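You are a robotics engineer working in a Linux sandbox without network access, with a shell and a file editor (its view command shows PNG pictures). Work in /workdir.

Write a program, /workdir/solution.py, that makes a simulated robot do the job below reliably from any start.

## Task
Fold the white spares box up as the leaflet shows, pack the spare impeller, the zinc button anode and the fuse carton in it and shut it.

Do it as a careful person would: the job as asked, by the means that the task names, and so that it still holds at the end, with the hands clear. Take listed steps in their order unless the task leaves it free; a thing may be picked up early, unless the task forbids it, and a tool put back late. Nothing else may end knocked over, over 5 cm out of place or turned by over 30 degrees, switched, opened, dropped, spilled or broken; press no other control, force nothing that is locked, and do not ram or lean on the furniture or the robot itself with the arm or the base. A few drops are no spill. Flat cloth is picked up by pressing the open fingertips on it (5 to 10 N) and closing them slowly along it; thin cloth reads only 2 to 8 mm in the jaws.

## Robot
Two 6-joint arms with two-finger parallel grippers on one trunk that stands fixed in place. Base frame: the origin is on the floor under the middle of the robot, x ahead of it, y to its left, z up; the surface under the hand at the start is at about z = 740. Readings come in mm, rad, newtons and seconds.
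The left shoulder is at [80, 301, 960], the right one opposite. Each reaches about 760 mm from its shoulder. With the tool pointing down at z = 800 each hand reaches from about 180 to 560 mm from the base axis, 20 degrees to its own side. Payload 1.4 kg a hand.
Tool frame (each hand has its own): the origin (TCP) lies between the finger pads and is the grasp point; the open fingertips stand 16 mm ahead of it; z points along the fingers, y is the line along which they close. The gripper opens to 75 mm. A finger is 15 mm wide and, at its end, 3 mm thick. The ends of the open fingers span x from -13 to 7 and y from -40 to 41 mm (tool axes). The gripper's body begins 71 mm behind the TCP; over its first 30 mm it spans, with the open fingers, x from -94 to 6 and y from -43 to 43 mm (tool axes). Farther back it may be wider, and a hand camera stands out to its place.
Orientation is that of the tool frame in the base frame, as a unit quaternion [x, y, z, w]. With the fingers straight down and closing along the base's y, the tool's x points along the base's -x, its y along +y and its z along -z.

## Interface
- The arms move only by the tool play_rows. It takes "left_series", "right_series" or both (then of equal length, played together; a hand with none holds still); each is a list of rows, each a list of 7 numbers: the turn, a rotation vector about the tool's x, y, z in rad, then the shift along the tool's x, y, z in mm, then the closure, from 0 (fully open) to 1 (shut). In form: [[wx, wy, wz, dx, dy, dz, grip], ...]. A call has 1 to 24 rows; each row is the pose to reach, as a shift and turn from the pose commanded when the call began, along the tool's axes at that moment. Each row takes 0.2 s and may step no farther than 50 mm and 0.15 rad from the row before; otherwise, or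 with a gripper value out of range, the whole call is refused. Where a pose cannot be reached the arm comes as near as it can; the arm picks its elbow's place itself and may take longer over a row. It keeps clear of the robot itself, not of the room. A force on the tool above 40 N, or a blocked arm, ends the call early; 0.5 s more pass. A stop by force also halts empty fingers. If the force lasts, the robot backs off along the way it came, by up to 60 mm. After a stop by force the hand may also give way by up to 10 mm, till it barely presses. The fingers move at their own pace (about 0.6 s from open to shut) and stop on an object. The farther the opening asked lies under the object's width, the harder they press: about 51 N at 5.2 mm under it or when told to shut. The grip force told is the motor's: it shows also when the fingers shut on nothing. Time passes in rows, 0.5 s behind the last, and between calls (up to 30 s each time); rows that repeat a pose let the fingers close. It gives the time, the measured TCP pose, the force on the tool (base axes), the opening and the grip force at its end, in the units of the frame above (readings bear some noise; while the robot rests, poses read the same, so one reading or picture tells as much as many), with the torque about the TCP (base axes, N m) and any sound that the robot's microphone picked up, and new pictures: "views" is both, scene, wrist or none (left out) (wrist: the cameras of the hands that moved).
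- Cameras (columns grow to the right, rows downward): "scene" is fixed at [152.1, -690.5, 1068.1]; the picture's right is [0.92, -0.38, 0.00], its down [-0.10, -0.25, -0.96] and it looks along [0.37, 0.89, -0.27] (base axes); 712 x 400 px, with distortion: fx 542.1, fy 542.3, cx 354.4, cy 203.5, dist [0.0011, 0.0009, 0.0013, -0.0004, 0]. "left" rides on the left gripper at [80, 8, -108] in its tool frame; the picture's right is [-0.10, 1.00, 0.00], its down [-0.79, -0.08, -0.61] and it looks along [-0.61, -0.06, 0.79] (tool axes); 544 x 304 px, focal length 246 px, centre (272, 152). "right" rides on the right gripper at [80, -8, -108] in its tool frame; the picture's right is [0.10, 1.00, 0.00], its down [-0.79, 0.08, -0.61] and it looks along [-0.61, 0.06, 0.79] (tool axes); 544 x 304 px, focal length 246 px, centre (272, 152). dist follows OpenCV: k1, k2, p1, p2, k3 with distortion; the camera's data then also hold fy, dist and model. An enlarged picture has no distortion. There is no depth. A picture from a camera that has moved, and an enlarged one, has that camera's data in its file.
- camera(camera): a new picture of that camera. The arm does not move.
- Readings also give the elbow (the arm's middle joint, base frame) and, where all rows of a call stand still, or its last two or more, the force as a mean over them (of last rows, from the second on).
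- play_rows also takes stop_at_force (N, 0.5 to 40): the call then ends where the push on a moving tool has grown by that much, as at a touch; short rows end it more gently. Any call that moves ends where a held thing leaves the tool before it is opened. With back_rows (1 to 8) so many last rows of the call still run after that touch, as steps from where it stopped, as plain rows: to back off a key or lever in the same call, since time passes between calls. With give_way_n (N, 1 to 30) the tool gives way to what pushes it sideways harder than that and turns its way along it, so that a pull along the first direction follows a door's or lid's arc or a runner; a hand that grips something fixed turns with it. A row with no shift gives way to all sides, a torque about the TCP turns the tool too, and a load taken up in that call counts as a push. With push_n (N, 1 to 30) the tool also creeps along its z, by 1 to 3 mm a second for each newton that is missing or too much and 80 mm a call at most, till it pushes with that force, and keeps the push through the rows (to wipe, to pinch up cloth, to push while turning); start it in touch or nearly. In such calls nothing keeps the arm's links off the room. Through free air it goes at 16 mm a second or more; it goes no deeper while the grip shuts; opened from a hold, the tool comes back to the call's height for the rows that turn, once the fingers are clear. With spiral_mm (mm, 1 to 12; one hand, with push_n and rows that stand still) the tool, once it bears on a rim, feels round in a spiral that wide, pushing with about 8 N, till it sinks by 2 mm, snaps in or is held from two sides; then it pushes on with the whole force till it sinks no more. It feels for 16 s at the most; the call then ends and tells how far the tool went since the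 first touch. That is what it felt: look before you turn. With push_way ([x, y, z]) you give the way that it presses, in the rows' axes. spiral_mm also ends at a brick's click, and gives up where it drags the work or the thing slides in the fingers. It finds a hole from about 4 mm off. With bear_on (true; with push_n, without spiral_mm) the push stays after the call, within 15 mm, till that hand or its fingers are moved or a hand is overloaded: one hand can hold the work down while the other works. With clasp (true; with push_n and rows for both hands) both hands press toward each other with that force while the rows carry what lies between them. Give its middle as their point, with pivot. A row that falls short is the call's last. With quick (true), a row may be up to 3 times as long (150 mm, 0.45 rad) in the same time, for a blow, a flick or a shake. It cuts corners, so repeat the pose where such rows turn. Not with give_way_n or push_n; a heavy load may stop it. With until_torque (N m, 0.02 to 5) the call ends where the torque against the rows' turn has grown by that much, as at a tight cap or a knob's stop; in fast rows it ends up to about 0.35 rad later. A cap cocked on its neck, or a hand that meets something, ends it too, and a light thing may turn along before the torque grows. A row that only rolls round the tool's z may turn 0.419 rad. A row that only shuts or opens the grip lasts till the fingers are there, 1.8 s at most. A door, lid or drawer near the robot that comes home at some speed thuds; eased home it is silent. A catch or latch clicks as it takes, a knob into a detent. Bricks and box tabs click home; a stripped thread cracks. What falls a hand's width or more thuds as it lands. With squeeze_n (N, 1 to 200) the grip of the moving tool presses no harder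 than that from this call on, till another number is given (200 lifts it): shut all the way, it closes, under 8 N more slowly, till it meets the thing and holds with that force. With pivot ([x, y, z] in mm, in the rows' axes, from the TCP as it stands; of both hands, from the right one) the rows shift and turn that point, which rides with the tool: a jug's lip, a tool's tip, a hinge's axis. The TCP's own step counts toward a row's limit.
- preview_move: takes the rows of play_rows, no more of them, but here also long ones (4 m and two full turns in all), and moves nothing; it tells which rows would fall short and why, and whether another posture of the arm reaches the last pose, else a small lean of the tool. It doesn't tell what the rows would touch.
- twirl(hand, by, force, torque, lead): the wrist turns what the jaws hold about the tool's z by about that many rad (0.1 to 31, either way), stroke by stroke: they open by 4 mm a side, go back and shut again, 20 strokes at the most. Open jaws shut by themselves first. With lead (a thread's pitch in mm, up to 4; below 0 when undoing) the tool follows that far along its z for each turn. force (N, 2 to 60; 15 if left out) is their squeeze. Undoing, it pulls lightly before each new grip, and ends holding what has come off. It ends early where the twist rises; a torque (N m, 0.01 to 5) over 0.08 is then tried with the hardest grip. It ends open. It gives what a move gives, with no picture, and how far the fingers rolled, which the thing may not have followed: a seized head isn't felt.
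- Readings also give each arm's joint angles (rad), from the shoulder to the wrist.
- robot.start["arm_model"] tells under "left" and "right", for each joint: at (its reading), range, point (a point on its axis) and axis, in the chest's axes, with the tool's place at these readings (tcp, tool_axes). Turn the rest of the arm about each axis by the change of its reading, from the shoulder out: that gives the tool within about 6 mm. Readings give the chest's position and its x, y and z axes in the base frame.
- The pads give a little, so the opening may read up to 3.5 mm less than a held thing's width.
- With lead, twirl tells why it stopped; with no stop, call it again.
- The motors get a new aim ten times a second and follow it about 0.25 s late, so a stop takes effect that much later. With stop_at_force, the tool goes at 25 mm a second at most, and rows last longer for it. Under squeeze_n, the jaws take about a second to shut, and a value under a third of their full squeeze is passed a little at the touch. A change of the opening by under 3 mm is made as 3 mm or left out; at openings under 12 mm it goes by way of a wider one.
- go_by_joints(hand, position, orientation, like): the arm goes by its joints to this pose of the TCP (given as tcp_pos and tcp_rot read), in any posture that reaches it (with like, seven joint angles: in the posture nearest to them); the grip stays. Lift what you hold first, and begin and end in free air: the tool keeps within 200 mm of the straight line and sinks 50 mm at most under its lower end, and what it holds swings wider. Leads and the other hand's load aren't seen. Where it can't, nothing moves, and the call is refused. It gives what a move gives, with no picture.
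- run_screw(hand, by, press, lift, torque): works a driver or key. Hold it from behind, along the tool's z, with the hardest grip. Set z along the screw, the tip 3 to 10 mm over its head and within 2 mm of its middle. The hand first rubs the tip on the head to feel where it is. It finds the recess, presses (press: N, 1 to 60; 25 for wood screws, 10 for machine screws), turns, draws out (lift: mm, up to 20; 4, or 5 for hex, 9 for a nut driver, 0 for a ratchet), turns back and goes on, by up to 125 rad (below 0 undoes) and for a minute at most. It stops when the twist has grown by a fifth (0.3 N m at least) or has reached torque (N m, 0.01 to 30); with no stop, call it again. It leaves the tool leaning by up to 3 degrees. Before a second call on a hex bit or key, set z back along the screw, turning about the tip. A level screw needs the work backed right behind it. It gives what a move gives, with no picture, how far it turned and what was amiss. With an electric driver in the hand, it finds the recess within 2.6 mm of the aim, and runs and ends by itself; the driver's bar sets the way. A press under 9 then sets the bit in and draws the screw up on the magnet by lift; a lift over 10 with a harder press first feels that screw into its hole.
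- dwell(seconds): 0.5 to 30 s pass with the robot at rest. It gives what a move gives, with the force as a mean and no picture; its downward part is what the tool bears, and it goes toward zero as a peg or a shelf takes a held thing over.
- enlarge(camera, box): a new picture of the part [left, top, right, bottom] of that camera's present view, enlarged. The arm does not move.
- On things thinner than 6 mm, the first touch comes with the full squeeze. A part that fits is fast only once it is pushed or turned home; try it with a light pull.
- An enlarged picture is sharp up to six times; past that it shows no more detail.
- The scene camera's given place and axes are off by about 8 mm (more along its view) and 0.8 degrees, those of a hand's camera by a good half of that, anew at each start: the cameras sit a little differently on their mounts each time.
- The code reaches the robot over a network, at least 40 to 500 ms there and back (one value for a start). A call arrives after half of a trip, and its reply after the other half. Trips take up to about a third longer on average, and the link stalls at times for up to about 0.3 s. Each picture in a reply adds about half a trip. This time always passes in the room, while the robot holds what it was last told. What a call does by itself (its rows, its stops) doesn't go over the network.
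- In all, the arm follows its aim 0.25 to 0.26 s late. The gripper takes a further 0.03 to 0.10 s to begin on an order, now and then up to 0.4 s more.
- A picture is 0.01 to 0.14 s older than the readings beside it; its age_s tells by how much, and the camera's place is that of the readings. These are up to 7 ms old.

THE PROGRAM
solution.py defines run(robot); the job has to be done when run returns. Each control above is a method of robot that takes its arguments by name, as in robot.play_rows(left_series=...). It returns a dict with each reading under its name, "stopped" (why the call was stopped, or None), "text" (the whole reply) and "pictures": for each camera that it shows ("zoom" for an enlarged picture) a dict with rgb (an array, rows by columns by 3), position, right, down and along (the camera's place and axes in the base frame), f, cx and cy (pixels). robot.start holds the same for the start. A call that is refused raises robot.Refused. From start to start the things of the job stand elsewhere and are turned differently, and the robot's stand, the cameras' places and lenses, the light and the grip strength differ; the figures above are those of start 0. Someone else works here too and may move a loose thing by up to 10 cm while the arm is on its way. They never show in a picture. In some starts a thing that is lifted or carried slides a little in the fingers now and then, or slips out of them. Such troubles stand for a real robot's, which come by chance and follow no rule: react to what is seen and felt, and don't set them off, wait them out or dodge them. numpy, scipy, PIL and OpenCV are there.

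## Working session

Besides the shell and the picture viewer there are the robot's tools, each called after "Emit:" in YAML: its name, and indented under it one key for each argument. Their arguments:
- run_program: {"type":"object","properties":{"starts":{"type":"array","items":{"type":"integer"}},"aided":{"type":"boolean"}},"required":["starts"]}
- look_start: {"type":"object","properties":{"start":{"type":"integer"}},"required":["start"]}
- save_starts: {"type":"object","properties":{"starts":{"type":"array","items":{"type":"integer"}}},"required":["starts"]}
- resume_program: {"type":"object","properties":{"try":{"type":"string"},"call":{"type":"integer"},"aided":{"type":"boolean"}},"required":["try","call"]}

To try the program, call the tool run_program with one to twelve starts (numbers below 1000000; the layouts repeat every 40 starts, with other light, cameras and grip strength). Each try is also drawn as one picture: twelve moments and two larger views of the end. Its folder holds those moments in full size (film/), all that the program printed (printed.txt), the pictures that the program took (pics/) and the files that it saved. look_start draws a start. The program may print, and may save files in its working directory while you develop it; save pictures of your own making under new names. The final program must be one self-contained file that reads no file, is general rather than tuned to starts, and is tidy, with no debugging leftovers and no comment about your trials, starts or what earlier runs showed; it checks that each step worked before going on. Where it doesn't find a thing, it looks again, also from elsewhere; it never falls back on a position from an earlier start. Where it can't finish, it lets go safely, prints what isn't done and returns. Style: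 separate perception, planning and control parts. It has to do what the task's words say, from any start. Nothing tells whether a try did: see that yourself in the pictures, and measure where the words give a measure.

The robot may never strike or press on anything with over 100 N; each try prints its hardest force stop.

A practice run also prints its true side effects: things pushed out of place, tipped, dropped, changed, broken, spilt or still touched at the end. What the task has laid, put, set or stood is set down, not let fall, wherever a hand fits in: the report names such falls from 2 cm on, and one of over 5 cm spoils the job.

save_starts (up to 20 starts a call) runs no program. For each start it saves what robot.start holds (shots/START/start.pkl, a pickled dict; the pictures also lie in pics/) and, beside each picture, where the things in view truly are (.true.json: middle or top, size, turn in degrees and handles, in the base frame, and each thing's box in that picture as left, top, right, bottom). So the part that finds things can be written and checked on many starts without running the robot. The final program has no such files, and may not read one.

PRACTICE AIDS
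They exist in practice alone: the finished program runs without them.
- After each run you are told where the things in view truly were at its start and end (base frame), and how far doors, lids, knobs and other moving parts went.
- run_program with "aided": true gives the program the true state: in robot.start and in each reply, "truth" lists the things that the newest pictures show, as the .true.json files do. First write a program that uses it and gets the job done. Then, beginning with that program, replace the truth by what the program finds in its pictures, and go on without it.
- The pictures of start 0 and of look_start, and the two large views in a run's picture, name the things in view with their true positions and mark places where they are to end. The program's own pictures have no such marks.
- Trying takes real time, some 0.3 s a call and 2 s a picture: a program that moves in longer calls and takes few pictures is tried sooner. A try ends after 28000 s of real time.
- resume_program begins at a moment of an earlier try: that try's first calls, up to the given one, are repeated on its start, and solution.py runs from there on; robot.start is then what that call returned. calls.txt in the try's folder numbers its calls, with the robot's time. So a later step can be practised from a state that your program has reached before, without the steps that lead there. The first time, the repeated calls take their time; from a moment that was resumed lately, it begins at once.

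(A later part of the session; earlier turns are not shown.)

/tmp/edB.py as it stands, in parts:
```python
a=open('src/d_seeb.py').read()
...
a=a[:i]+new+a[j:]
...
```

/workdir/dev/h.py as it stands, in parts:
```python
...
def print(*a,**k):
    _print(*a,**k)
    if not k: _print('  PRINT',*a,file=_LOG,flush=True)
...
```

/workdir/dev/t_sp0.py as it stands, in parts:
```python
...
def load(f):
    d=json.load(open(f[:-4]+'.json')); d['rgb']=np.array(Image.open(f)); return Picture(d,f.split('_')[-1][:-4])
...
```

View /workdir/runs/114_start1029/film.png

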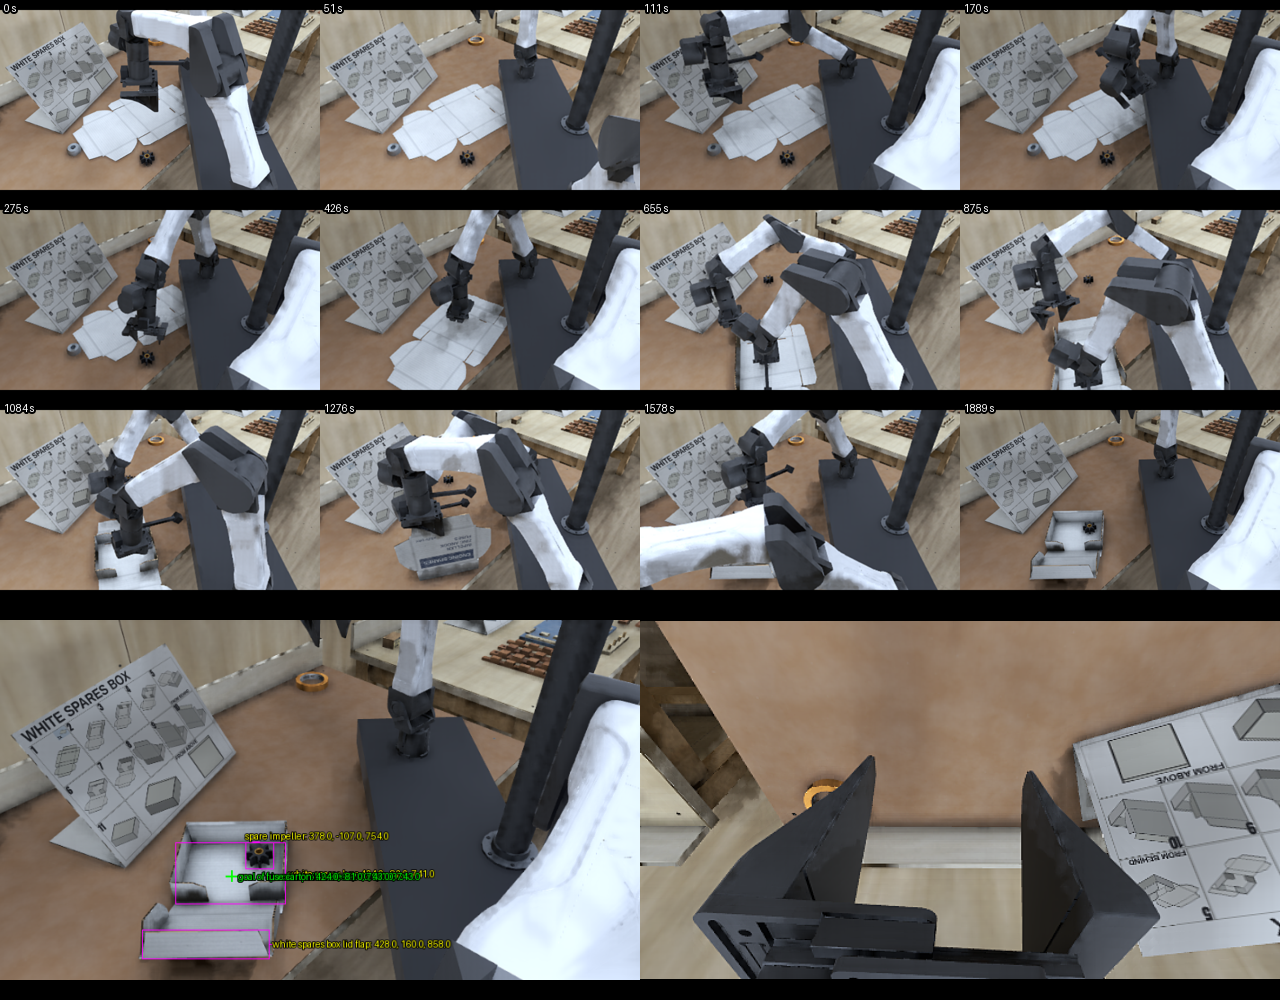

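View /tmp/verify.png

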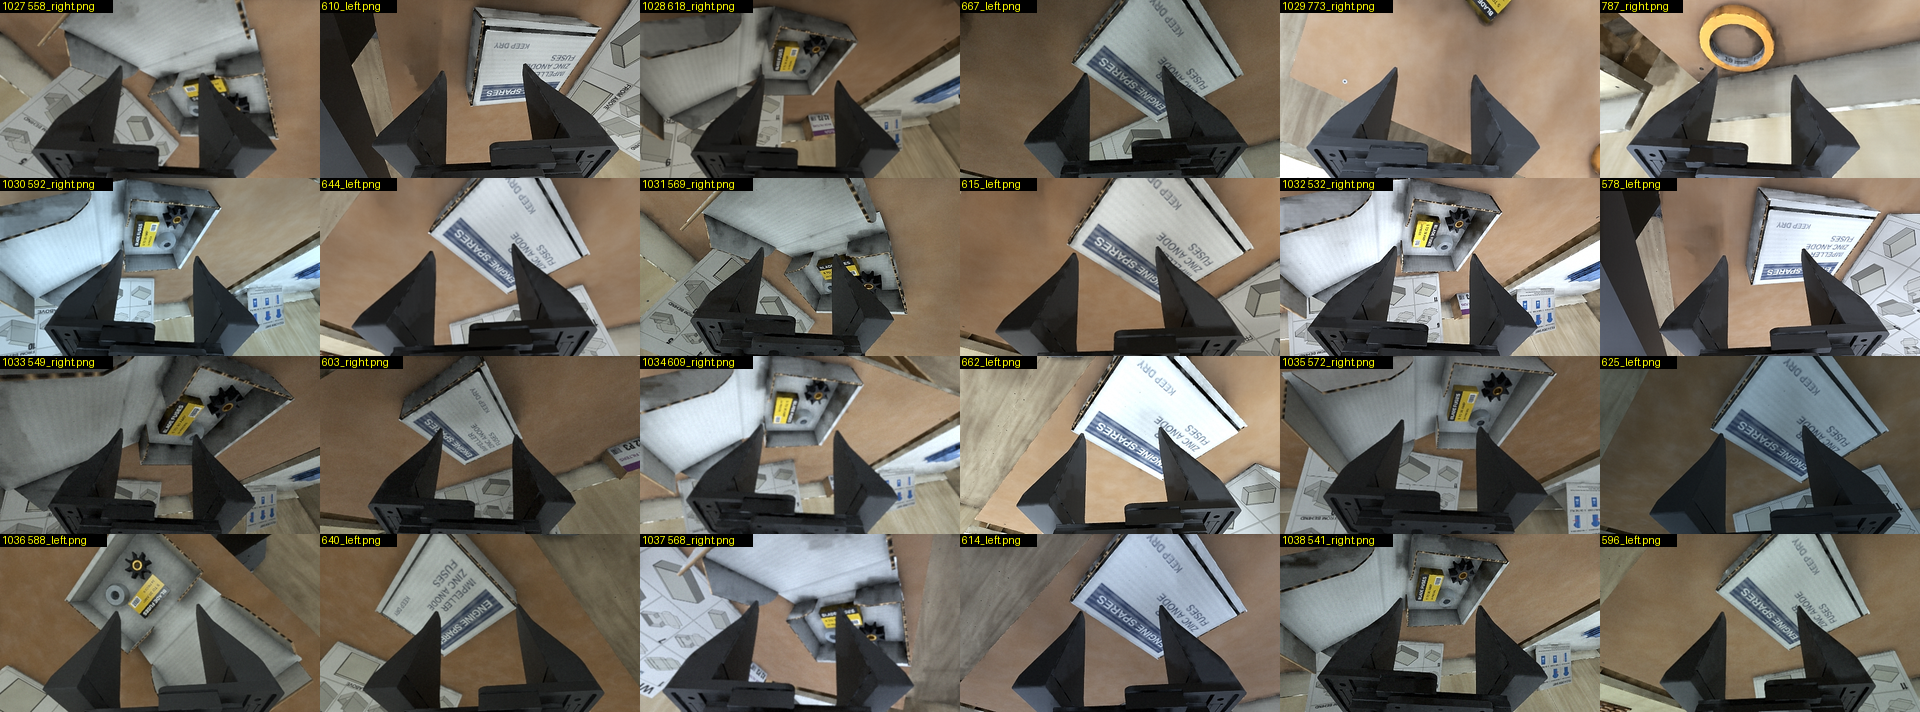

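```bash
cd /workdir; cat mont.py; ls runs/114_start1029/pics/*.png | xargs -n1 basename | tr '\n' ' '; sed -n 120,200p runs/114_start1029/calls.txt | tr '\n' ';'; cat runs/114_start1029/pics/129_right.json
```

```text
import sys
from PIL import Image, ImageDraw
def mont(files,out,cols,w=None,labels=None):
    ims=[Image.open(f).convert('RGB') if isinstance(f,str) else Image.fromarray(f) for f in files]
    if w: ims=[i.resize((w,int(i.height*w/i.width)),Image.LANCZOS) for i in ims]
    W=max(i.width for i in ims);H=max(i.height for i in ims)
    rows=(len(ims)+cols-1)//cols
    M=Image.new('RGB',(W*cols,H*rows))
    for k,i in enumerate(ims):
        M.paste(i,((k%cols)*W,(k//cols)*H))
        lab=labels[k] if labels else (files[k][-28:] if isinstance(files[k],str) else str(k))
        d=ImageDraw.Draw(M); d.rectangle([(k%cols)*W,(k//cols)*H,(k%cols)*W+6*len(str(lab))+4,(k//cols)*H+12],fill=(0,0,0)); d.text(((k%cols)*W+2,(k//cols)*H),str(lab),fill=(255,255,0))
    M.save(out)
if __name__=='__main__':
    mont(sys.argv[4:],sys.argv[1],int(sys.argv[2]),int(sys.argv[3]) or None)
000_left.png 000_right.png 000_scene.png 004_scene.png 008_left.png 011_left.png 014_left.png 018_left.png 020_left.png 023_left.png 027_left.png 029_left.png 032_left.png 034_left.png 037_left.png 042_right.png 045_right.png 047_right.png 050_right.png 052_right.png 055_right.png 059_right.png 061_right.png 063_right.png 066_right.png 068_right.png 071_right.png 073_right.png 075_right.png 078_right.png 080_right.png 083_right.png 089_left.png 091_left.png 098_right.png 100_right.png 103_right.png 105_right.png 107_right.png 110_right.png 112_right.png 115_right.png 117_right.png 119_right.png 124_left.png 126_right.png 129_right.png 131_left.png 136_right.png 140_left.png 146_right.png 162_right.png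 170_left.png 172_left.png 177_left.png 194_right.png 219_right.png 240_right.png 262_right.png 265_right.png 267_right.png 269_right.png 271_right.png 273_right.png 275_right.png 277_right.png 279_right.png 282_right.png 284_right.png 287_left.png 289_left.png 291_left.png 293_left.png 296_left.png 298_left.png 300_left.png 302_left.png 312_right.png 331_right.png 351_right.png 362_right.png 374_right.png 386_right.png 395_right.png 406_right.png 418_right.png 428_left.png 440_left.png 451_left.png 462_right.png 478_right.png 517_left.png 530_left.png 535_left.png 548_left.png 552_left.png 565_left.png 570_left.png 582_left.png 587_left.png 590_right.png 595_right.png 606_right.png 610_right.png 612_left.png 614_left.png 616_left.png 618_left.png 620_left.png 623_left.png 625_left.png 627_left.png 629_left.png 631_left.png 633_left.png 635_left.png 638_left.png 640_left.png 642_right.png 644_right.png 646_left.png 648_left.png 650_left.png 652_right.png 654_right.png 656_right.png 658_left.png 660_left.png 662_right.png 664_left.png 666_left.png 668_right.png 670_right.png 673_left.png 675_right.png 677_right.png 679_right.png 682_left.png 685_right.png 687_right.png 689_right.png 691_left.png 693_right.png 696_right.png 698_right.png 700_right.png 703_right.png 706_right.png 708_right.png 712_right.png 714_right.png 716_right.png 718_right.png 720_right.png 722_right.png 724_right.png 726_right.png 728_right.png 730_right.png 732_right.png 734_right.png 736_right.png 738_right.png 740_right.png 742_right.png 744_right.png 746_right.png 748_right.png 750_right.png 752_right.png 754_right.png 756_right.png 758_right.png 760_right.png 763_right.png 765_right.png 767_right.png 769_right.png 771_right.png 773_right.png 775_right.png 777_right.png 779_right.png 781_right.png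 783_right.png 785_right.png 787_right.png 120 285.0 s play_rows;121 292.0 s play_rows;122 295.5 s play_rows;123 298.7 s play_rows;124 300.9 s play_rows;125 302.3 s play_rows;126 303.2 s play_rows;127 304.2 s play_rows;128 306.0 s play_rows;129 308.6 s play_rows;130 312.5 s play_rows;131 312.6 s camera;132 318.7 s play_rows;133 322.2 s play_rows;134 325.4 s play_rows;135 326.4 s play_rows;136 327.4 s play_rows;137 328.3 s play_rows;138 328.4 s camera;139 332.0 s play_rows;140 332.1 s camera;141 335.6 s play_rows;142 336.6 s play_rows;143 337.5 s play_rows;144 338.5 s play_rows;145 338.6 s camera;146 340.4 s play_rows;147 342.6 s play_rows;148 345.8 s play_rows;149 351.6 s play_rows;150 354.5 s play_rows;151 356.7 s play_rows;152 358.1 s play_rows;153 359.2 s play_rows;154 360.2 s play_rows;155 361.2 s play_rows;156 363.0 s play_rows;157 365.6 s play_rows;158 369.7 s play_rows;159 373.3 s play_rows;160 373.4 s camera;161 381.1 s play_rows;162 384.7 s play_rows;163 385.7 s play_rows;164 386.7 s play_rows;165 390.5 s play_rows;166 394.1 s play_rows;167 397.5 s play_rows;168 398.5 s play_rows;169 399.5 s play_rows;170 400.5 s play_rows;171 401.4 s play_rows;172 403.5 s play_rows;173 408.5 s play_rows;174 413.3 s play_rows;175 414.5 s play_rows;176 415.7 s play_rows;177 416.9 s play_rows;178 418.0 s play_rows;179 421.1 s play_rows;180 425.7 s play_rows;181 429.4 s play_rows;182 429.4 s camera;183 436.9 s play_rows;184 440.3 s play_rows;185 441.3 s play_rows;186 446.5 s play_rows;187 447.5 s play_rows;188 448.5 s play_rows;189 449.5 s play_rows;190 450.5 s play_rows;191 452.5 s play_rows;192 457.3 s play_rows;193 462.1 s play_rows;194 463.3 s play_rows;195 464.5 s play_rows;196 465.7 s play_rows;197 466.9 s play_rows;198 469.9 s play_rows;199 473.7 s play_rows;200 477.2 s play_rows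;{"position": [-62.5, -611.5, 1010.6], "right": [-0.3529, 0.894, 0.2761], "down": [0.7483, 0.0925, 0.6568], "along": [0.5617, 0.4383, -0.7017], "f": 246.4, "cx": 272.0, "cy": 152.0, "age_s": 0.049}
```

```bash
cd /workdir; P=runs/114_start1029/pics; python3 mont.py /tmp/m1.png 4 480 $P/{124_left,126_right,129_right,131_left,136_right,140_left,146_right,162_right,170_left,172_left,177_left,194_right}.png; python3 mont.py /tmp/m2.png 4 480 $P/{587_left,590_right,595_right,606_right,610_right,612_left,614_left,616_left,618_left,620_left,623_left,625_left,627_left,629_left,631_left,633_left}.png; python3 - <<'E'
import json,glob,numpy as np
for f in sorted(glob.glob('/workdir/runs/114_start1029/pics/*.json')):
    n=int(f.split('/')[-1][:3])
    if 120<n<200 or 585<n<660:
        d=json.load(open(f)); p=np.array(d['position']);a=np.array(d['along'])
        print(f.split('/')[-1],p.round(),(p+a*(740-p[2])/a[2]).round())
E
```

```text
124_left.json [ 230.   61. 1089.] [168.  -7. 740.]
126_right.json [ 176. -520. 1083.] [ 258. -499.  740.]
129_right.json [ -62. -612. 1011.] [ 154. -442.  740.]
131_left.json [ 256.  110. 1003.] [338. -17. 740.]
136_right.json [ 390. -122.  924.] [666.  61. 740.]
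140_left.json [ 255.  112. 1003.] [336. -16. 740.]
146_right.json [285. -93. 893.] [321. 177. 740.]
162_right.json [ 388. -122.  926.] [666.  64. 740.]
170_left.json [393. -68. 839.] [876.  51. 740.]
172_left.json [416. 147. 975.] [609.  19. 740.]
177_left.json [410.  66. 894.] [663.  35. 740.]
194_right.json [ 250. -331.  902.] [ 325. -278.  740.]
587_left.json [309.  -3. 984.] [443. -31. 740.]
590_right.json [ 311. -417. 1000.] [ 453. -455.  740.]
595_right.json [ 271. -394.  889.] [ 519. -478.  740.]
606_right.json [ 382. -215.  901.] [377.  57. 740.]
610_right.json [ 292. -126.  982.] [460.  40. 740.]
612_left.json [372. 328. 964.] [591. 311. 740.]
614_left.json [ 347.  258. 1064.] [514. 319. 740.]
616_left.json [375. 327. 964.] [590. 313. 740.]
618_left.json [ 315.  289. 1024.] [579. 226. 740.]
620_left.json [ 314.  377. 1024.] [582. 410. 740.]
623_left.json [ 411.  349. 1022.] [685. 346. 740.]
625_left.json [ 291.  388. 1065.] [466. 412. 740.]
627_left.json [397. 288. 962.] [758. 223. 740.]
629_left.json [ 242.  350. 1066.] [419. 354. 740.]
631_left.json [444. 315. 964.] [821. 282. 740.]
633_left.json [ 198.  290. 1066.] [364. 227. 740.]
635_left.json [456. 224. 963.] [820. 103. 740.]
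638_left.json [ 178.  232. 1067.] [300.  97. 740.]
640_left.json [469. 160. 962.] [812. -11. 740.]
642_right.json [ 344. -148. 1032.] [599.  29. 740.]
644_right.json [ 370. -169.  972.] [746.  34. 740.]
646_left.json [356. 383. 956.] [563. 409. 740.]
648_left.json [454. 348. 955.] [664. 346. 740.]
650_left.json [378. 325. 964.] [592. 309. 740.]
652_right.json [ 238.  -97. 1070.] [346.  71. 740.]
654_right.json [ 259.  -75. 1074.] [447. -12. 740.]
656_right.json [ 464. -156.  973.] [860.  25. 740.]
658_left.json [ 225.  156. 1066.] [195. -21. 740.]
```

View /tmp/m1.png

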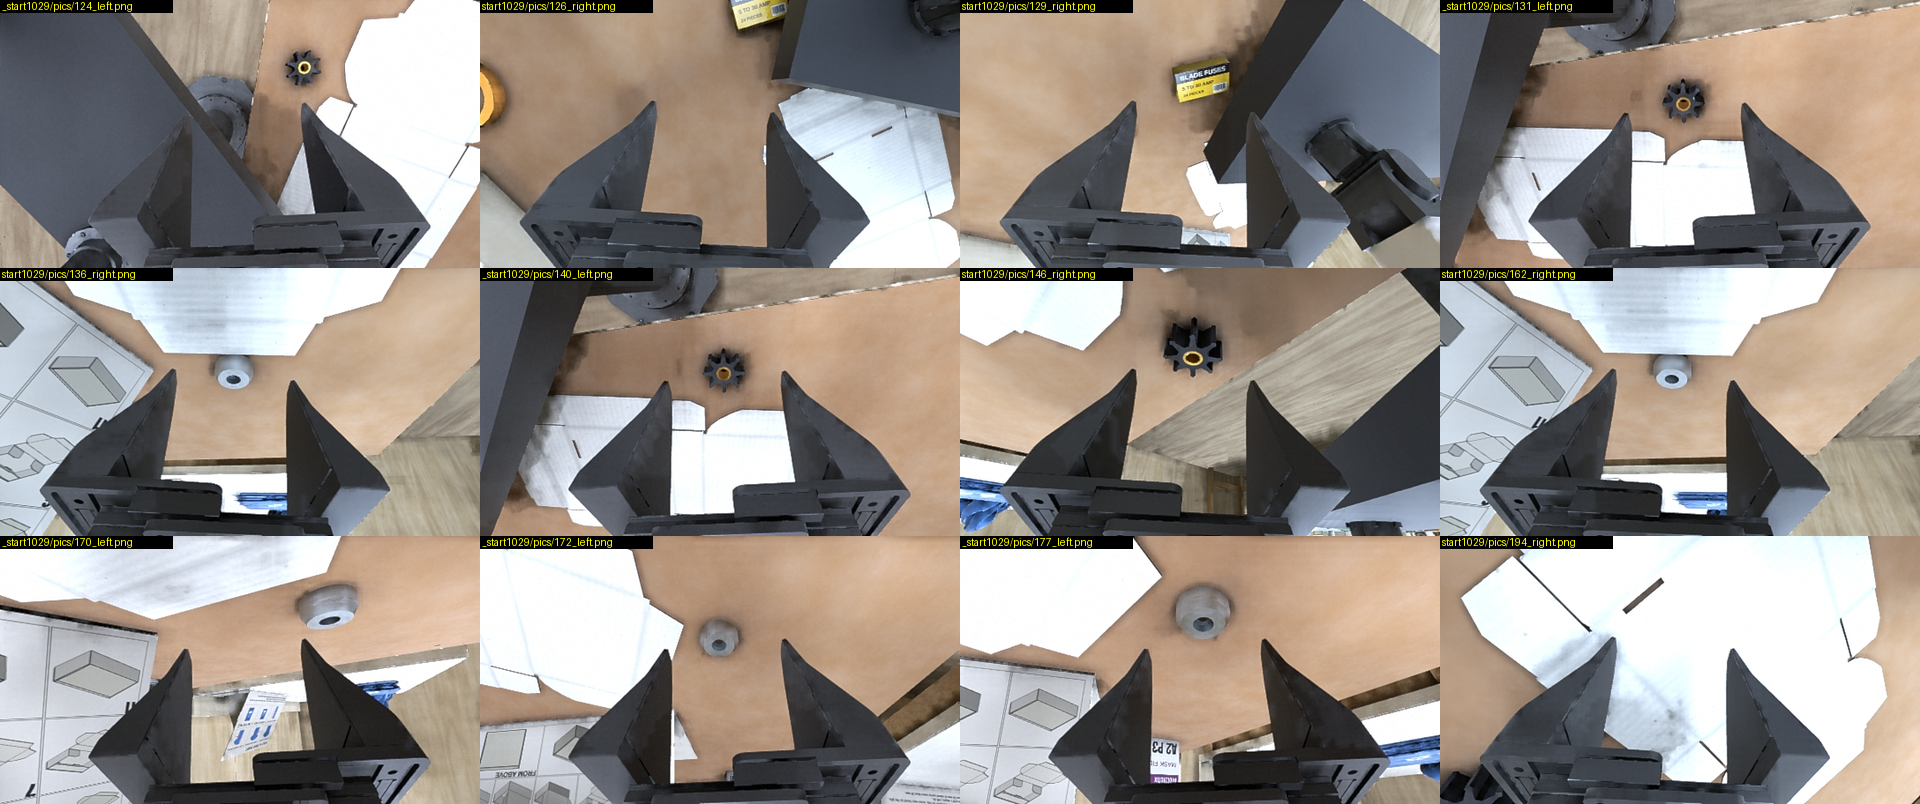

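View /tmp/m2.png

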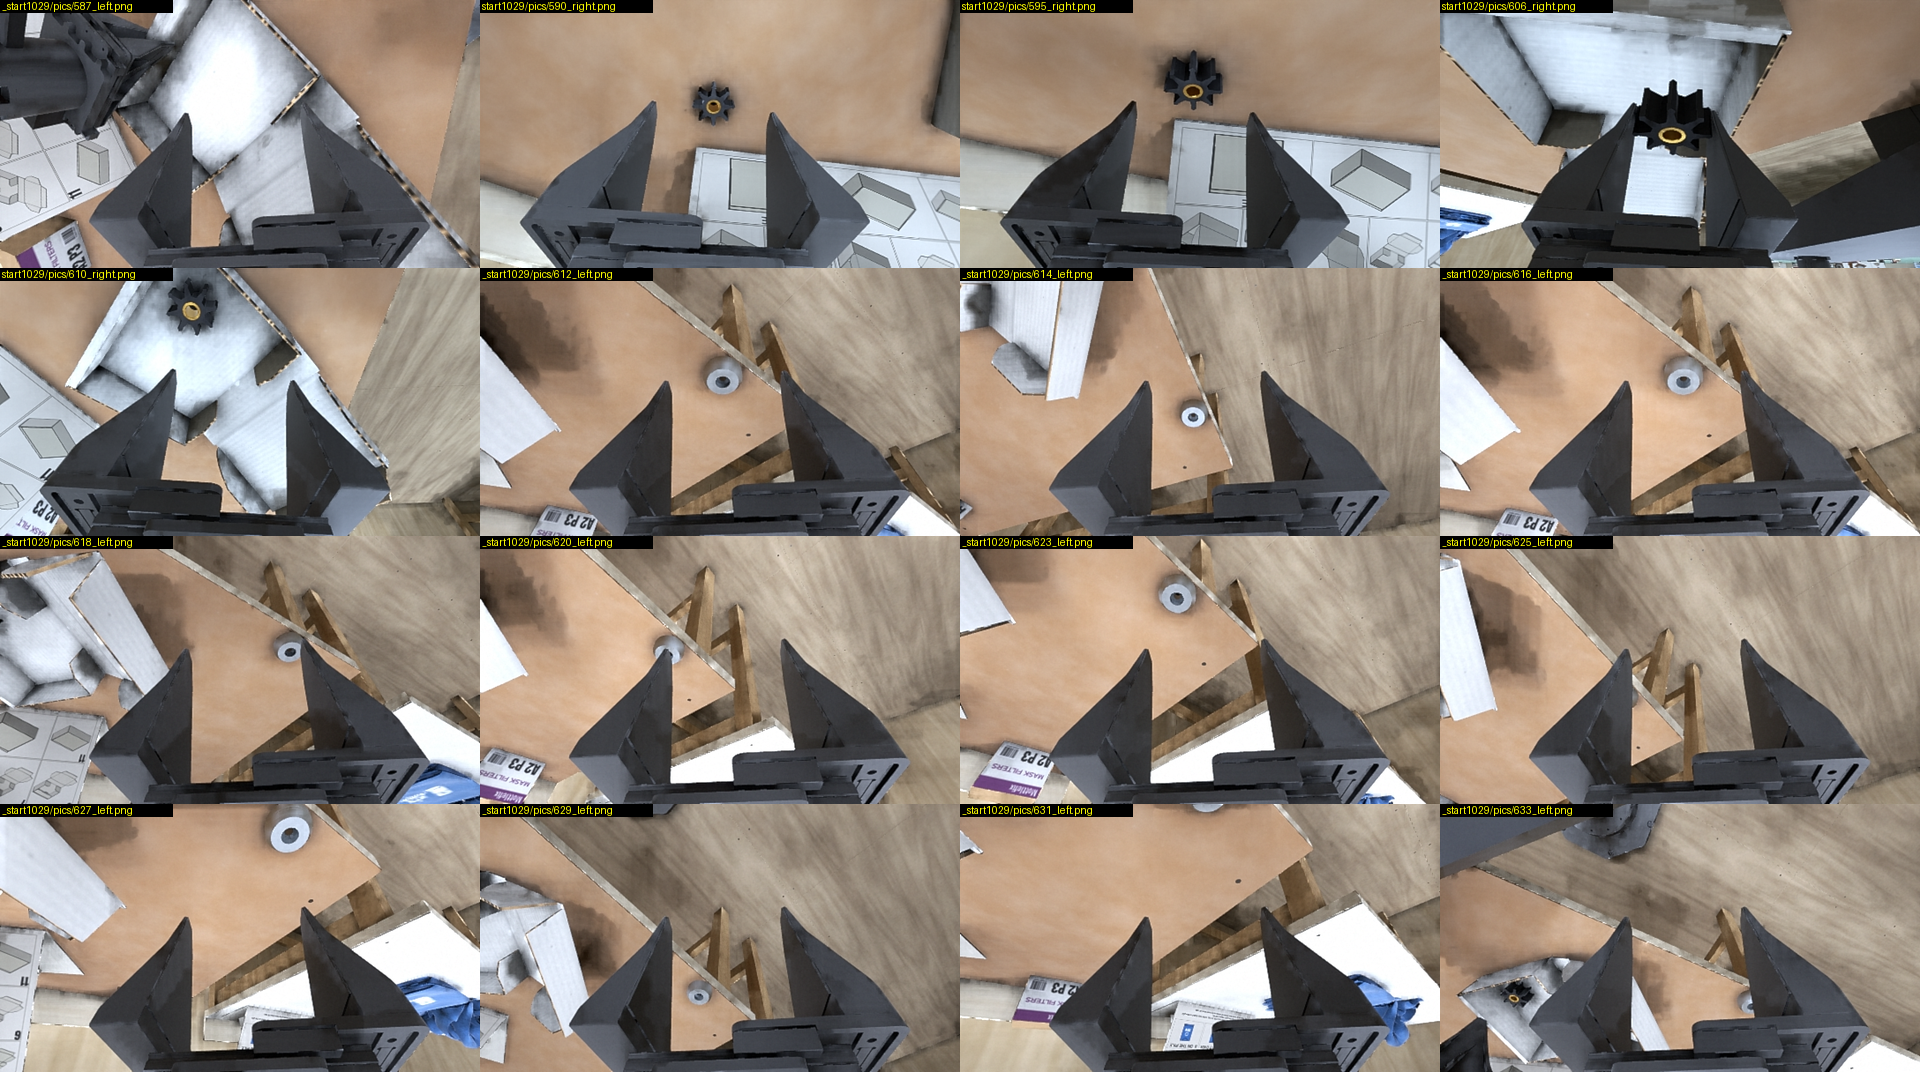

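```bash
cd /workdir; cat src/d_seec.py; grep -n "def blind" -A22 src/*.py; grep -n "def free_spots" -A40 src/*.py
```

```text
GOOD_FIT = 1.5  # pixels
CAMERA_DOUBT = np.r_[0.8, 0.8, 1.0, np.radians([0.25] * 3)]  # how far a calibrated camera's pose may be off


def nudged(picture, x):
    picture = copy.copy(picture)
    picture.pose = picture.pose @ nudge(x)
    return picture


class BoxShape:
    """The box at a place and with these creases, as a camera would see it."""

    FACES = [np.array([[(*corner, z) for corner in panel[3]] for z in (0, CARD)]) for panel in PANELS.values()]

    def __init__(self, place, angles):
        self.place, self.angles = place, angles
        self.poses = np.array(list(panel_poses(place, angles).values()))
        P = self.poses[EDGES.panel]
        self.corners = EDGES.corners @ P[:, :3, :3].transpose(0, 2, 1) + P[:, None, :3, 3]
        self.normals, self.middles = np.einsum("nij,nj->ni", P[:, :3, :3], EDGES.normal), self.corners.mean(1)

    def changed(self, names, steps):
        """The shape after steps in x, y, yaw and the named creases."""
        place = on_table(*(np.r_[self.place[:2, 3], yaw_of(self.place)] + steps[:3]))
        return BoxShape(place, {**self.angles, **{name: self.angles[name] + float(step) for name, step in zip(names, steps[3:])}})

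    def in_sight(self, eye):
        """Which pieces of edge no panel hides from the eye."""
        points, seen = np.vstack([self.middles + 0.8 * self.normals, eye]), np.ones(len(self.middles), bool)
        for name, P in zip(PANELS, self.poses):
            local = (points - P[:3, 3]) @ P[:3, :3] - CARD / 2 * Z
            way = local[-1] - local[:-1]
            part = -local[:-1, 2] / (way[:, 2] + 1e-9)
            seen &= (part < 0.003) | (part > 1) | (beside(name, local[:-1] + part[:, None] * way) > 0)
        return seen

    def drawn(self, picture, fine=3):
        """For each pixel, the parts of it that show what is behind the box, and cut edges."""
        def corners(points):
            return np.round(16 * ((np.clip(picture.project(points)[0], -2000, 2000) + 0.5) * fine - 0.5)).astype(np.int32)

        eye, image = picture.pose[:3, 3], np.full((*picture.size[::-1] * fine, 2), (255, 0), np.uint8)
        for faces, P in zip(self.FACES, self.poses):
            for face in corners(carry(P, faces)):
                cv2.fillPoly(image, [face], (0, 0), shift=4)
        shown = EDGES.cut & (((eye - self.middles) * self.normals).sum(1) > 0) & self.in_sight(eye)
        for quad in corners(self.corners[shown]):
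            cv2.fillConvexPoly(image, quad, (0, 255), shift=4)
        image = cv2.resize(image, tuple(picture.size), interpolation=cv2.INTER_AREA).astype(np.float32) / 255
        return image[..., 0], image[..., 1]

    def expected(self, picture, behind, fine=3):
        """How brown each pixel should be."""
        rest, cut = self.drawn(picture, fine)
        return rest * behind + cut * np.maximum(0.7, cv2.dilate(rest * behind, np.ones((5, 5), np.uint8)))

    def knowledge(self, picture, others):
        """How sharply a picture would tell this shape from each of the others (an information matrix)."""
        edges = cv2.morphologyEx(self.expected(picture, 1 - picture.blind, 1), cv2.MORPH_GRADIENT, np.ones((5, 5), np.uint8))
        pixels = picture.project(self.middles)[0]
        good = picture.clear(self.middles) & self.in_sight(picture.pose[:3, 3]) & (sample(edges, pixels) > 0.5)
        along = np.diff(picture.project(self.corners[:, :2])[0], axis=1)[:, 0]
        across = along[:, ::-1] * (1, -1) / np.sqrt(40 * np.linalg.norm(along, axis=1, keepdims=True) + 1e-6)
        moved = [picture.project(other.middles)[0] for other in others] + [nudged(picture, x).project(self.middles)[0] for x in np.diag(CAMERA_DOUBT)]
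        J, n = ((np.array(moved) - pixels) * across).sum(-1)[:, good], len(others)
        H = J @ J.T
        return H[:n, :n] - H[:n, n:] @ np.linalg.solve(H[n:, n:] + np.eye(6), H[n:, :n])


class Doubt:
    """How unsure pictures leave the box's place and the creases that matter, in units of what will do."""

    def __init__(self, shape, subject, loose, pictures):
        names = list(subject) + [name for name in loose if name not in subject]
        self.spread = np.r_[6, 6, 2, [12 if name in subject else 3 for name in names]]
        self.enough = np.r_[1.6, 1.6, 0.6, [3.0] * len(subject)]
        self.shape, self.others = shape, [shape.changed(names, step) for step in np.diag(self.spread / 10)]
        self.known = np.eye(len(self.spread)) + sum(100 * shape.knowledge(picture, self.others) for picture in pictures)

    def left(self, another=None):
        known = self.known if another is None else self.known + 100 * self.shape.knowledge(another, self.others)
        return (self.spread * np.sqrt(np.diag(np.linalg.inv(known))))[:len(self.enough)] / self.enough


class BoxFit:
    """Fits the box's place and creases to pictures, by drawing it and comparing."""

    def __init__(self, pictures, shape):
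        self.pictures, self.first, self.shape = list(pictures), shape, shape
        self.behind = [np.where(p.blind > 0, p.classes["brown"], 1) for p in pictures]
        self.errors = np.zeros((len(pictures), 6))

    def difference(self, k, shape, blur, error=0):
        picture, skip = nudged(self.pictures[k], (self.errors[k] + error) * CAMERA_DOUBT), max(1, int(blur))
        difference = (shape.expected(picture, self.behind[k], 3 if blur < 3 else 1) - picture.classes["brown"]) * (picture.hidden == 0)
        return skip * cv2.GaussianBlur(difference, (0, 0), blur)[::skip, ::skip].ravel()

    def cost(self, shape, blur=2.0):
        return sum(float(np.square(self.difference(k, shape, blur)).sum()) for k in range(len(self.pictures)))

    def refine(self, doubt, blurs):
        """Gauss-Newton steps on ever sharper pictures; doubt tells how unsure each free crease is."""
        names, spread, n = list(doubt), np.r_[25, 25, 8, list(doubt.values())], 3 + len(doubt)
        for blur in blurs:
            steps = np.r_[0.5, 0.5, 0.15, [0.7] * len(names)] * blur
            pairs = [(self.shape.changed(names, step), self.shape.changed(names, -step)) for step in np.diag(steps)]
            g = np.r_[np.r_[0, 0, 0, [self.shape.angles[name] - self.first.angles[name] for name in names]] / spread, self.errors.ravel()]
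            H, weight = np.eye(len(g)), 0.2 * blur / max(1, blur / 2) ** 2
            for k in range(len(self.pictures)):
                J = [(self.difference(k, a, blur) - self.difference(k, b, blur)) * size for (a, b), size in zip(pairs, spread / steps / 2)]
                J += [(self.difference(k, self.shape, blur, e) - self.difference(k, self.shape, blur, -e)) / 2 for e in np.eye(6 * (blur < 3))]
                J, own = np.array(J), np.r_[:n, n + 6 * k:len(J) + 6 * k]
                H[np.ix_(own, own)] += weight * J @ J.T
                g[own] += weight * J @ self.difference(k, self.shape, blur)
            x = -np.linalg.solve(H, g)
            self.shape, self.errors = self.shape.changed(names, spread * x[:n]), self.errors + x[n:].reshape(-1, 6)

    def choose(self, options, blur):
        """Take on the best of these sets of creases; one far from what was expected has to fit clearly better."""
        def rating(shape):
            away = max(abs(shape.angles[name] - self.first.angles[name]) for name in CREASES)
            return self.cost(shape, blur) * blur + min(away, 30.0)

        self.shape = min([self.shape] + [BoxShape(self.shape.place, {**self.shape.angles, **option}) for option in options], key=rating)

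    def misfit(self):
        """How far (pixels) the edges in the pictures lie from the drawn ones, on average."""
        off = length = 0.0
        for k, picture in enumerate(self.pictures):
            edges = cv2.morphologyEx(self.shape.expected(picture, 1.0 - picture.blind), cv2.MORPH_GRADIENT, np.ones((3, 3), np.uint8))
            edges[cv2.dilate(picture.blind, np.ones((5, 5), np.uint8)) > 0] = 0
            near = cv2.dilate(edges, np.ones((15, 15), np.uint8)) > 0.5
            off, length = off + np.abs(self.difference(k, self.shape, 1))[near.ravel()].sum(), length + edges.sum() / 2
        return (off + 300) / (length + 30)


def shifted_box(picture, place, angles):
    """Where the box's outline covers the card best, if it has been pushed away from this place."""
    cell, half, eye = 5.0, 100, picture.pose[:3, 3]
    grid = np.stack(np.meshgrid(*[np.arange(-half, half + 1) * cell] * 2, indexing="ij"), -1)
    points = np.dstack([grid, np.zeros(grid.shape[:2])]) + place[:3, 3]
    pixels, shown = picture.project(points)[0], picture.shows(points)
    card, table = (sample(picture.classes[name].astype(np.float32), pixels) for name in ("neutral", "table"))
    unhidden, open_ground = (shown & (sample(mask, pixels) == 0) for mask in (picture.hidden, picture.blind))
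    body = np.zeros(grid.shape[:2], np.uint8)
    for hull in box_hulls(place, angles):
        cast = eye + (hull - eye) * ((eye[2] - TABLE) / np.maximum(eye[2] - hull[:, 2:], 20))
        cv2.fillConvexPoly(body, cv2.convexHull(np.round((cast - place[:3, 3])[:, 1::-1] / cell + half).astype(np.int32)), 1)
    ring = cv2.dilate(body, np.ones((9, 9), np.uint8)) - body
    found = []
    for yaw in range(-40, 41, 5):
        M = cv2.getRotationMatrix2D((half, half), yaw, 1)
        score = sum(cv2.filter2D(image.astype(np.float32), -1, cv2.warpAffine(kernel.astype(np.float32), M, body.shape),
                                 borderType=cv2.BORDER_CONSTANT) for image, kernel in
                    ((card * open_ground - 2 * table * unhidden, body), ((table - card) * open_ground, ring)))
        score[np.linalg.norm(grid, axis=-1) > 160] = -np.inf
        i = np.unravel_index(score.argmax(), score.shape)
        found.append((float(score[i]) - abs(yaw), *(place[:2, 3] + grid[i]), yaw_of(place) + yaw))
    return on_table(*max(found)[1:])


def locate_box(pictures, place, angles, before, loose):
    """Fit the box. A loose crease may have crept; one that has been worked may be anywhere between its old and new angles."""
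    worked = [name for name in CREASES if angles[name] != before[name]]
    doubt = {**dict.fromkeys(loose, 3.0), **dict.fromkeys(worked, 20.0)}
    partly = [{name: before[name] + s * (angles[name] - before[name]) for name in worked} for s in np.linspace(0, 0.8, 5)]
    fits = []
    for pushed, as_expected in itertools.product((False, True), (True, False)):
        fit = BoxFit(pictures, BoxShape(shifted_box(pictures[0], place, angles) if pushed else place, angles))
        if not as_expected:
            fit.choose(partly, 6)
            if fit.shape.angles == angles:
                continue
        fit.refine({}, (9, 7, 5, 4, 3))
        fit.choose(partly[:5 * bool(worked)], 3)
        for name in worked:
            low, high = sorted((angles[name], before[name]))
            fit.choose([{name: angle} for angle in np.arange(max(low - 20, -15), high + 25, 5.0)], 3)
        fit.refine(doubt, (3, 2, 2))
        fits.append(fit)
        if min(fit.misfit() for fit in fits) < GOOD_FIT * (0.7 if as_expected else 1):
            break
    return min(fits, key=lambda fit: fit.cost(fit.shape))
src/e_plan.py:252:    def blind(self, picture):
src/e_plan.py-253-        """The pixels where the table cannot show, the box and the spares aside."""
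src/e_plan.py-254-        return picture.hidden | picture.covered([leaflet_hull(self.leaflet)], 3) | (1 - picture.covered([self.table.hull], 0))
src/e_plan.py-255-
src/e_plan.py-256-    def behind_spares(self, picture):
src/e_plan.py-257-        return picture.covered([carry(at, SPARES[name].hull) for name, at in self.spares.items()], 8)
src/e_plan.py-258-
src/e_plan.py-259-    def box_view(self, model, hands, subject, pictures):
src/e_plan.py-260-        """Joint angles from which the hand's camera would add most to what these pictures tell of the box."""
src/e_plan.py-261-        hand, hulls = model.hand, dict(zip(PANELS, box_hulls(self.place, self.angles)))
src/e_plan.py-262-        doubt = Doubt(BoxShape(self.place, self.angles), subject, self.loose(), pictures)
src/e_plan.py-263-        middle, chance, views = hulls["floor"].mean(0) + 15 * Z, np.random.default_rng(len(pictures)), []
src/e_plan.py-264-        aim, panels = np.vstack([hulls[name] for name in subject or PANELS]).mean(0) - middle, self.panels()
src/e_plan.py-265-        for k in range(3000):
src/e_plan.py-266-            q = self.viewpoint(model, middle + chance.uniform(0, 0.7) * aim, panels, hands[opposite(hand)],
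src/e_plan.py-267-                               *chance.uniform((200, -45, -110, -30, -0.4), (290 + k / 30, 20, 110, 30, 0.4)))
src/e_plan.py-268-            if q is not None and all(p.camera != hand or np.abs(p.joints - q).max() > 0.4 for p in pictures):
src/e_plan.py-269-                views.append(q)
src/e_plan.py-270-            if len(views) == 45:
src/e_plan.py-271-                break
src/e_plan.py-272-
src/e_plan.py-273-        def rating(q):
src/e_plan.py-274-            picture = copy.copy(model.lens)
src/e_planc.py:372:def free_spots(box, models, bench, name, place, taken):
src/e_planc.py-373-    """Bare points of the table, out of the way of the taken points and in easy reach of a hand that can take the spare, the handiest first."""
src/e_planc.py-374-    hands = {hand for hand, *_ in ways_to_take(box, models, name, place)} or HANDS
src/e_planc.py-375-    radius, bare = SPARES[name].radius, (bench.share("table") > 0.5) | on_blank(carry(inverse(bench.blank), bench.points), 12)
src/e_planc.py-376-    for other, at in {**box.spares, name: place}.items():
src/e_planc.py-377-        bare |= spare_distance(other, at, bench.points.reshape(-1, 3)).reshape(bare.shape) < 25
src/e_planc.py-378-    bare = cv2.blur(bare.astype(np.float32), (2 * int(radius / bench.CELL) + 3,) * 2) > 0.85
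src/e_planc.py-379-    points = bench.points[::4, ::4][bare[::4, ::4]]
src/e_planc.py-380-    points = points[(box.table.inset(points) > radius + 10) & (leaflet_distance(box.leaflet, points) > radius + 25)]
src/e_planc.py-381-    room = cdist(points[:, :2], taken[:, :2]).min(1) - radius - 25
src/e_planc.py-382-    for at in box.spares.values():
src/e_planc.py-383-        room = np.minimum(room, np.linalg.norm(points - at[:3, 3], axis=1) - radius - 85)
src/e_planc.py-384-    reach = np.min([np.linalg.norm(points - arm_base(hand) * (1, 1, 0) - TABLE * Z, axis=1) for hand in hands], 0)
src/e_planc.py-385-    cost = (np.maximum(np.abs(reach - 380) - 80, 0) + 0.2 * np.linalg.norm(points - place[:3, 3], axis=1)
src/e_planc.py-386-            - np.minimum(room, 40) - np.minimum(box.table.inset(points) - radius, 50))
src/e_planc.py-387-    return points[room > 0][np.argsort(cost[room > 0])]
```

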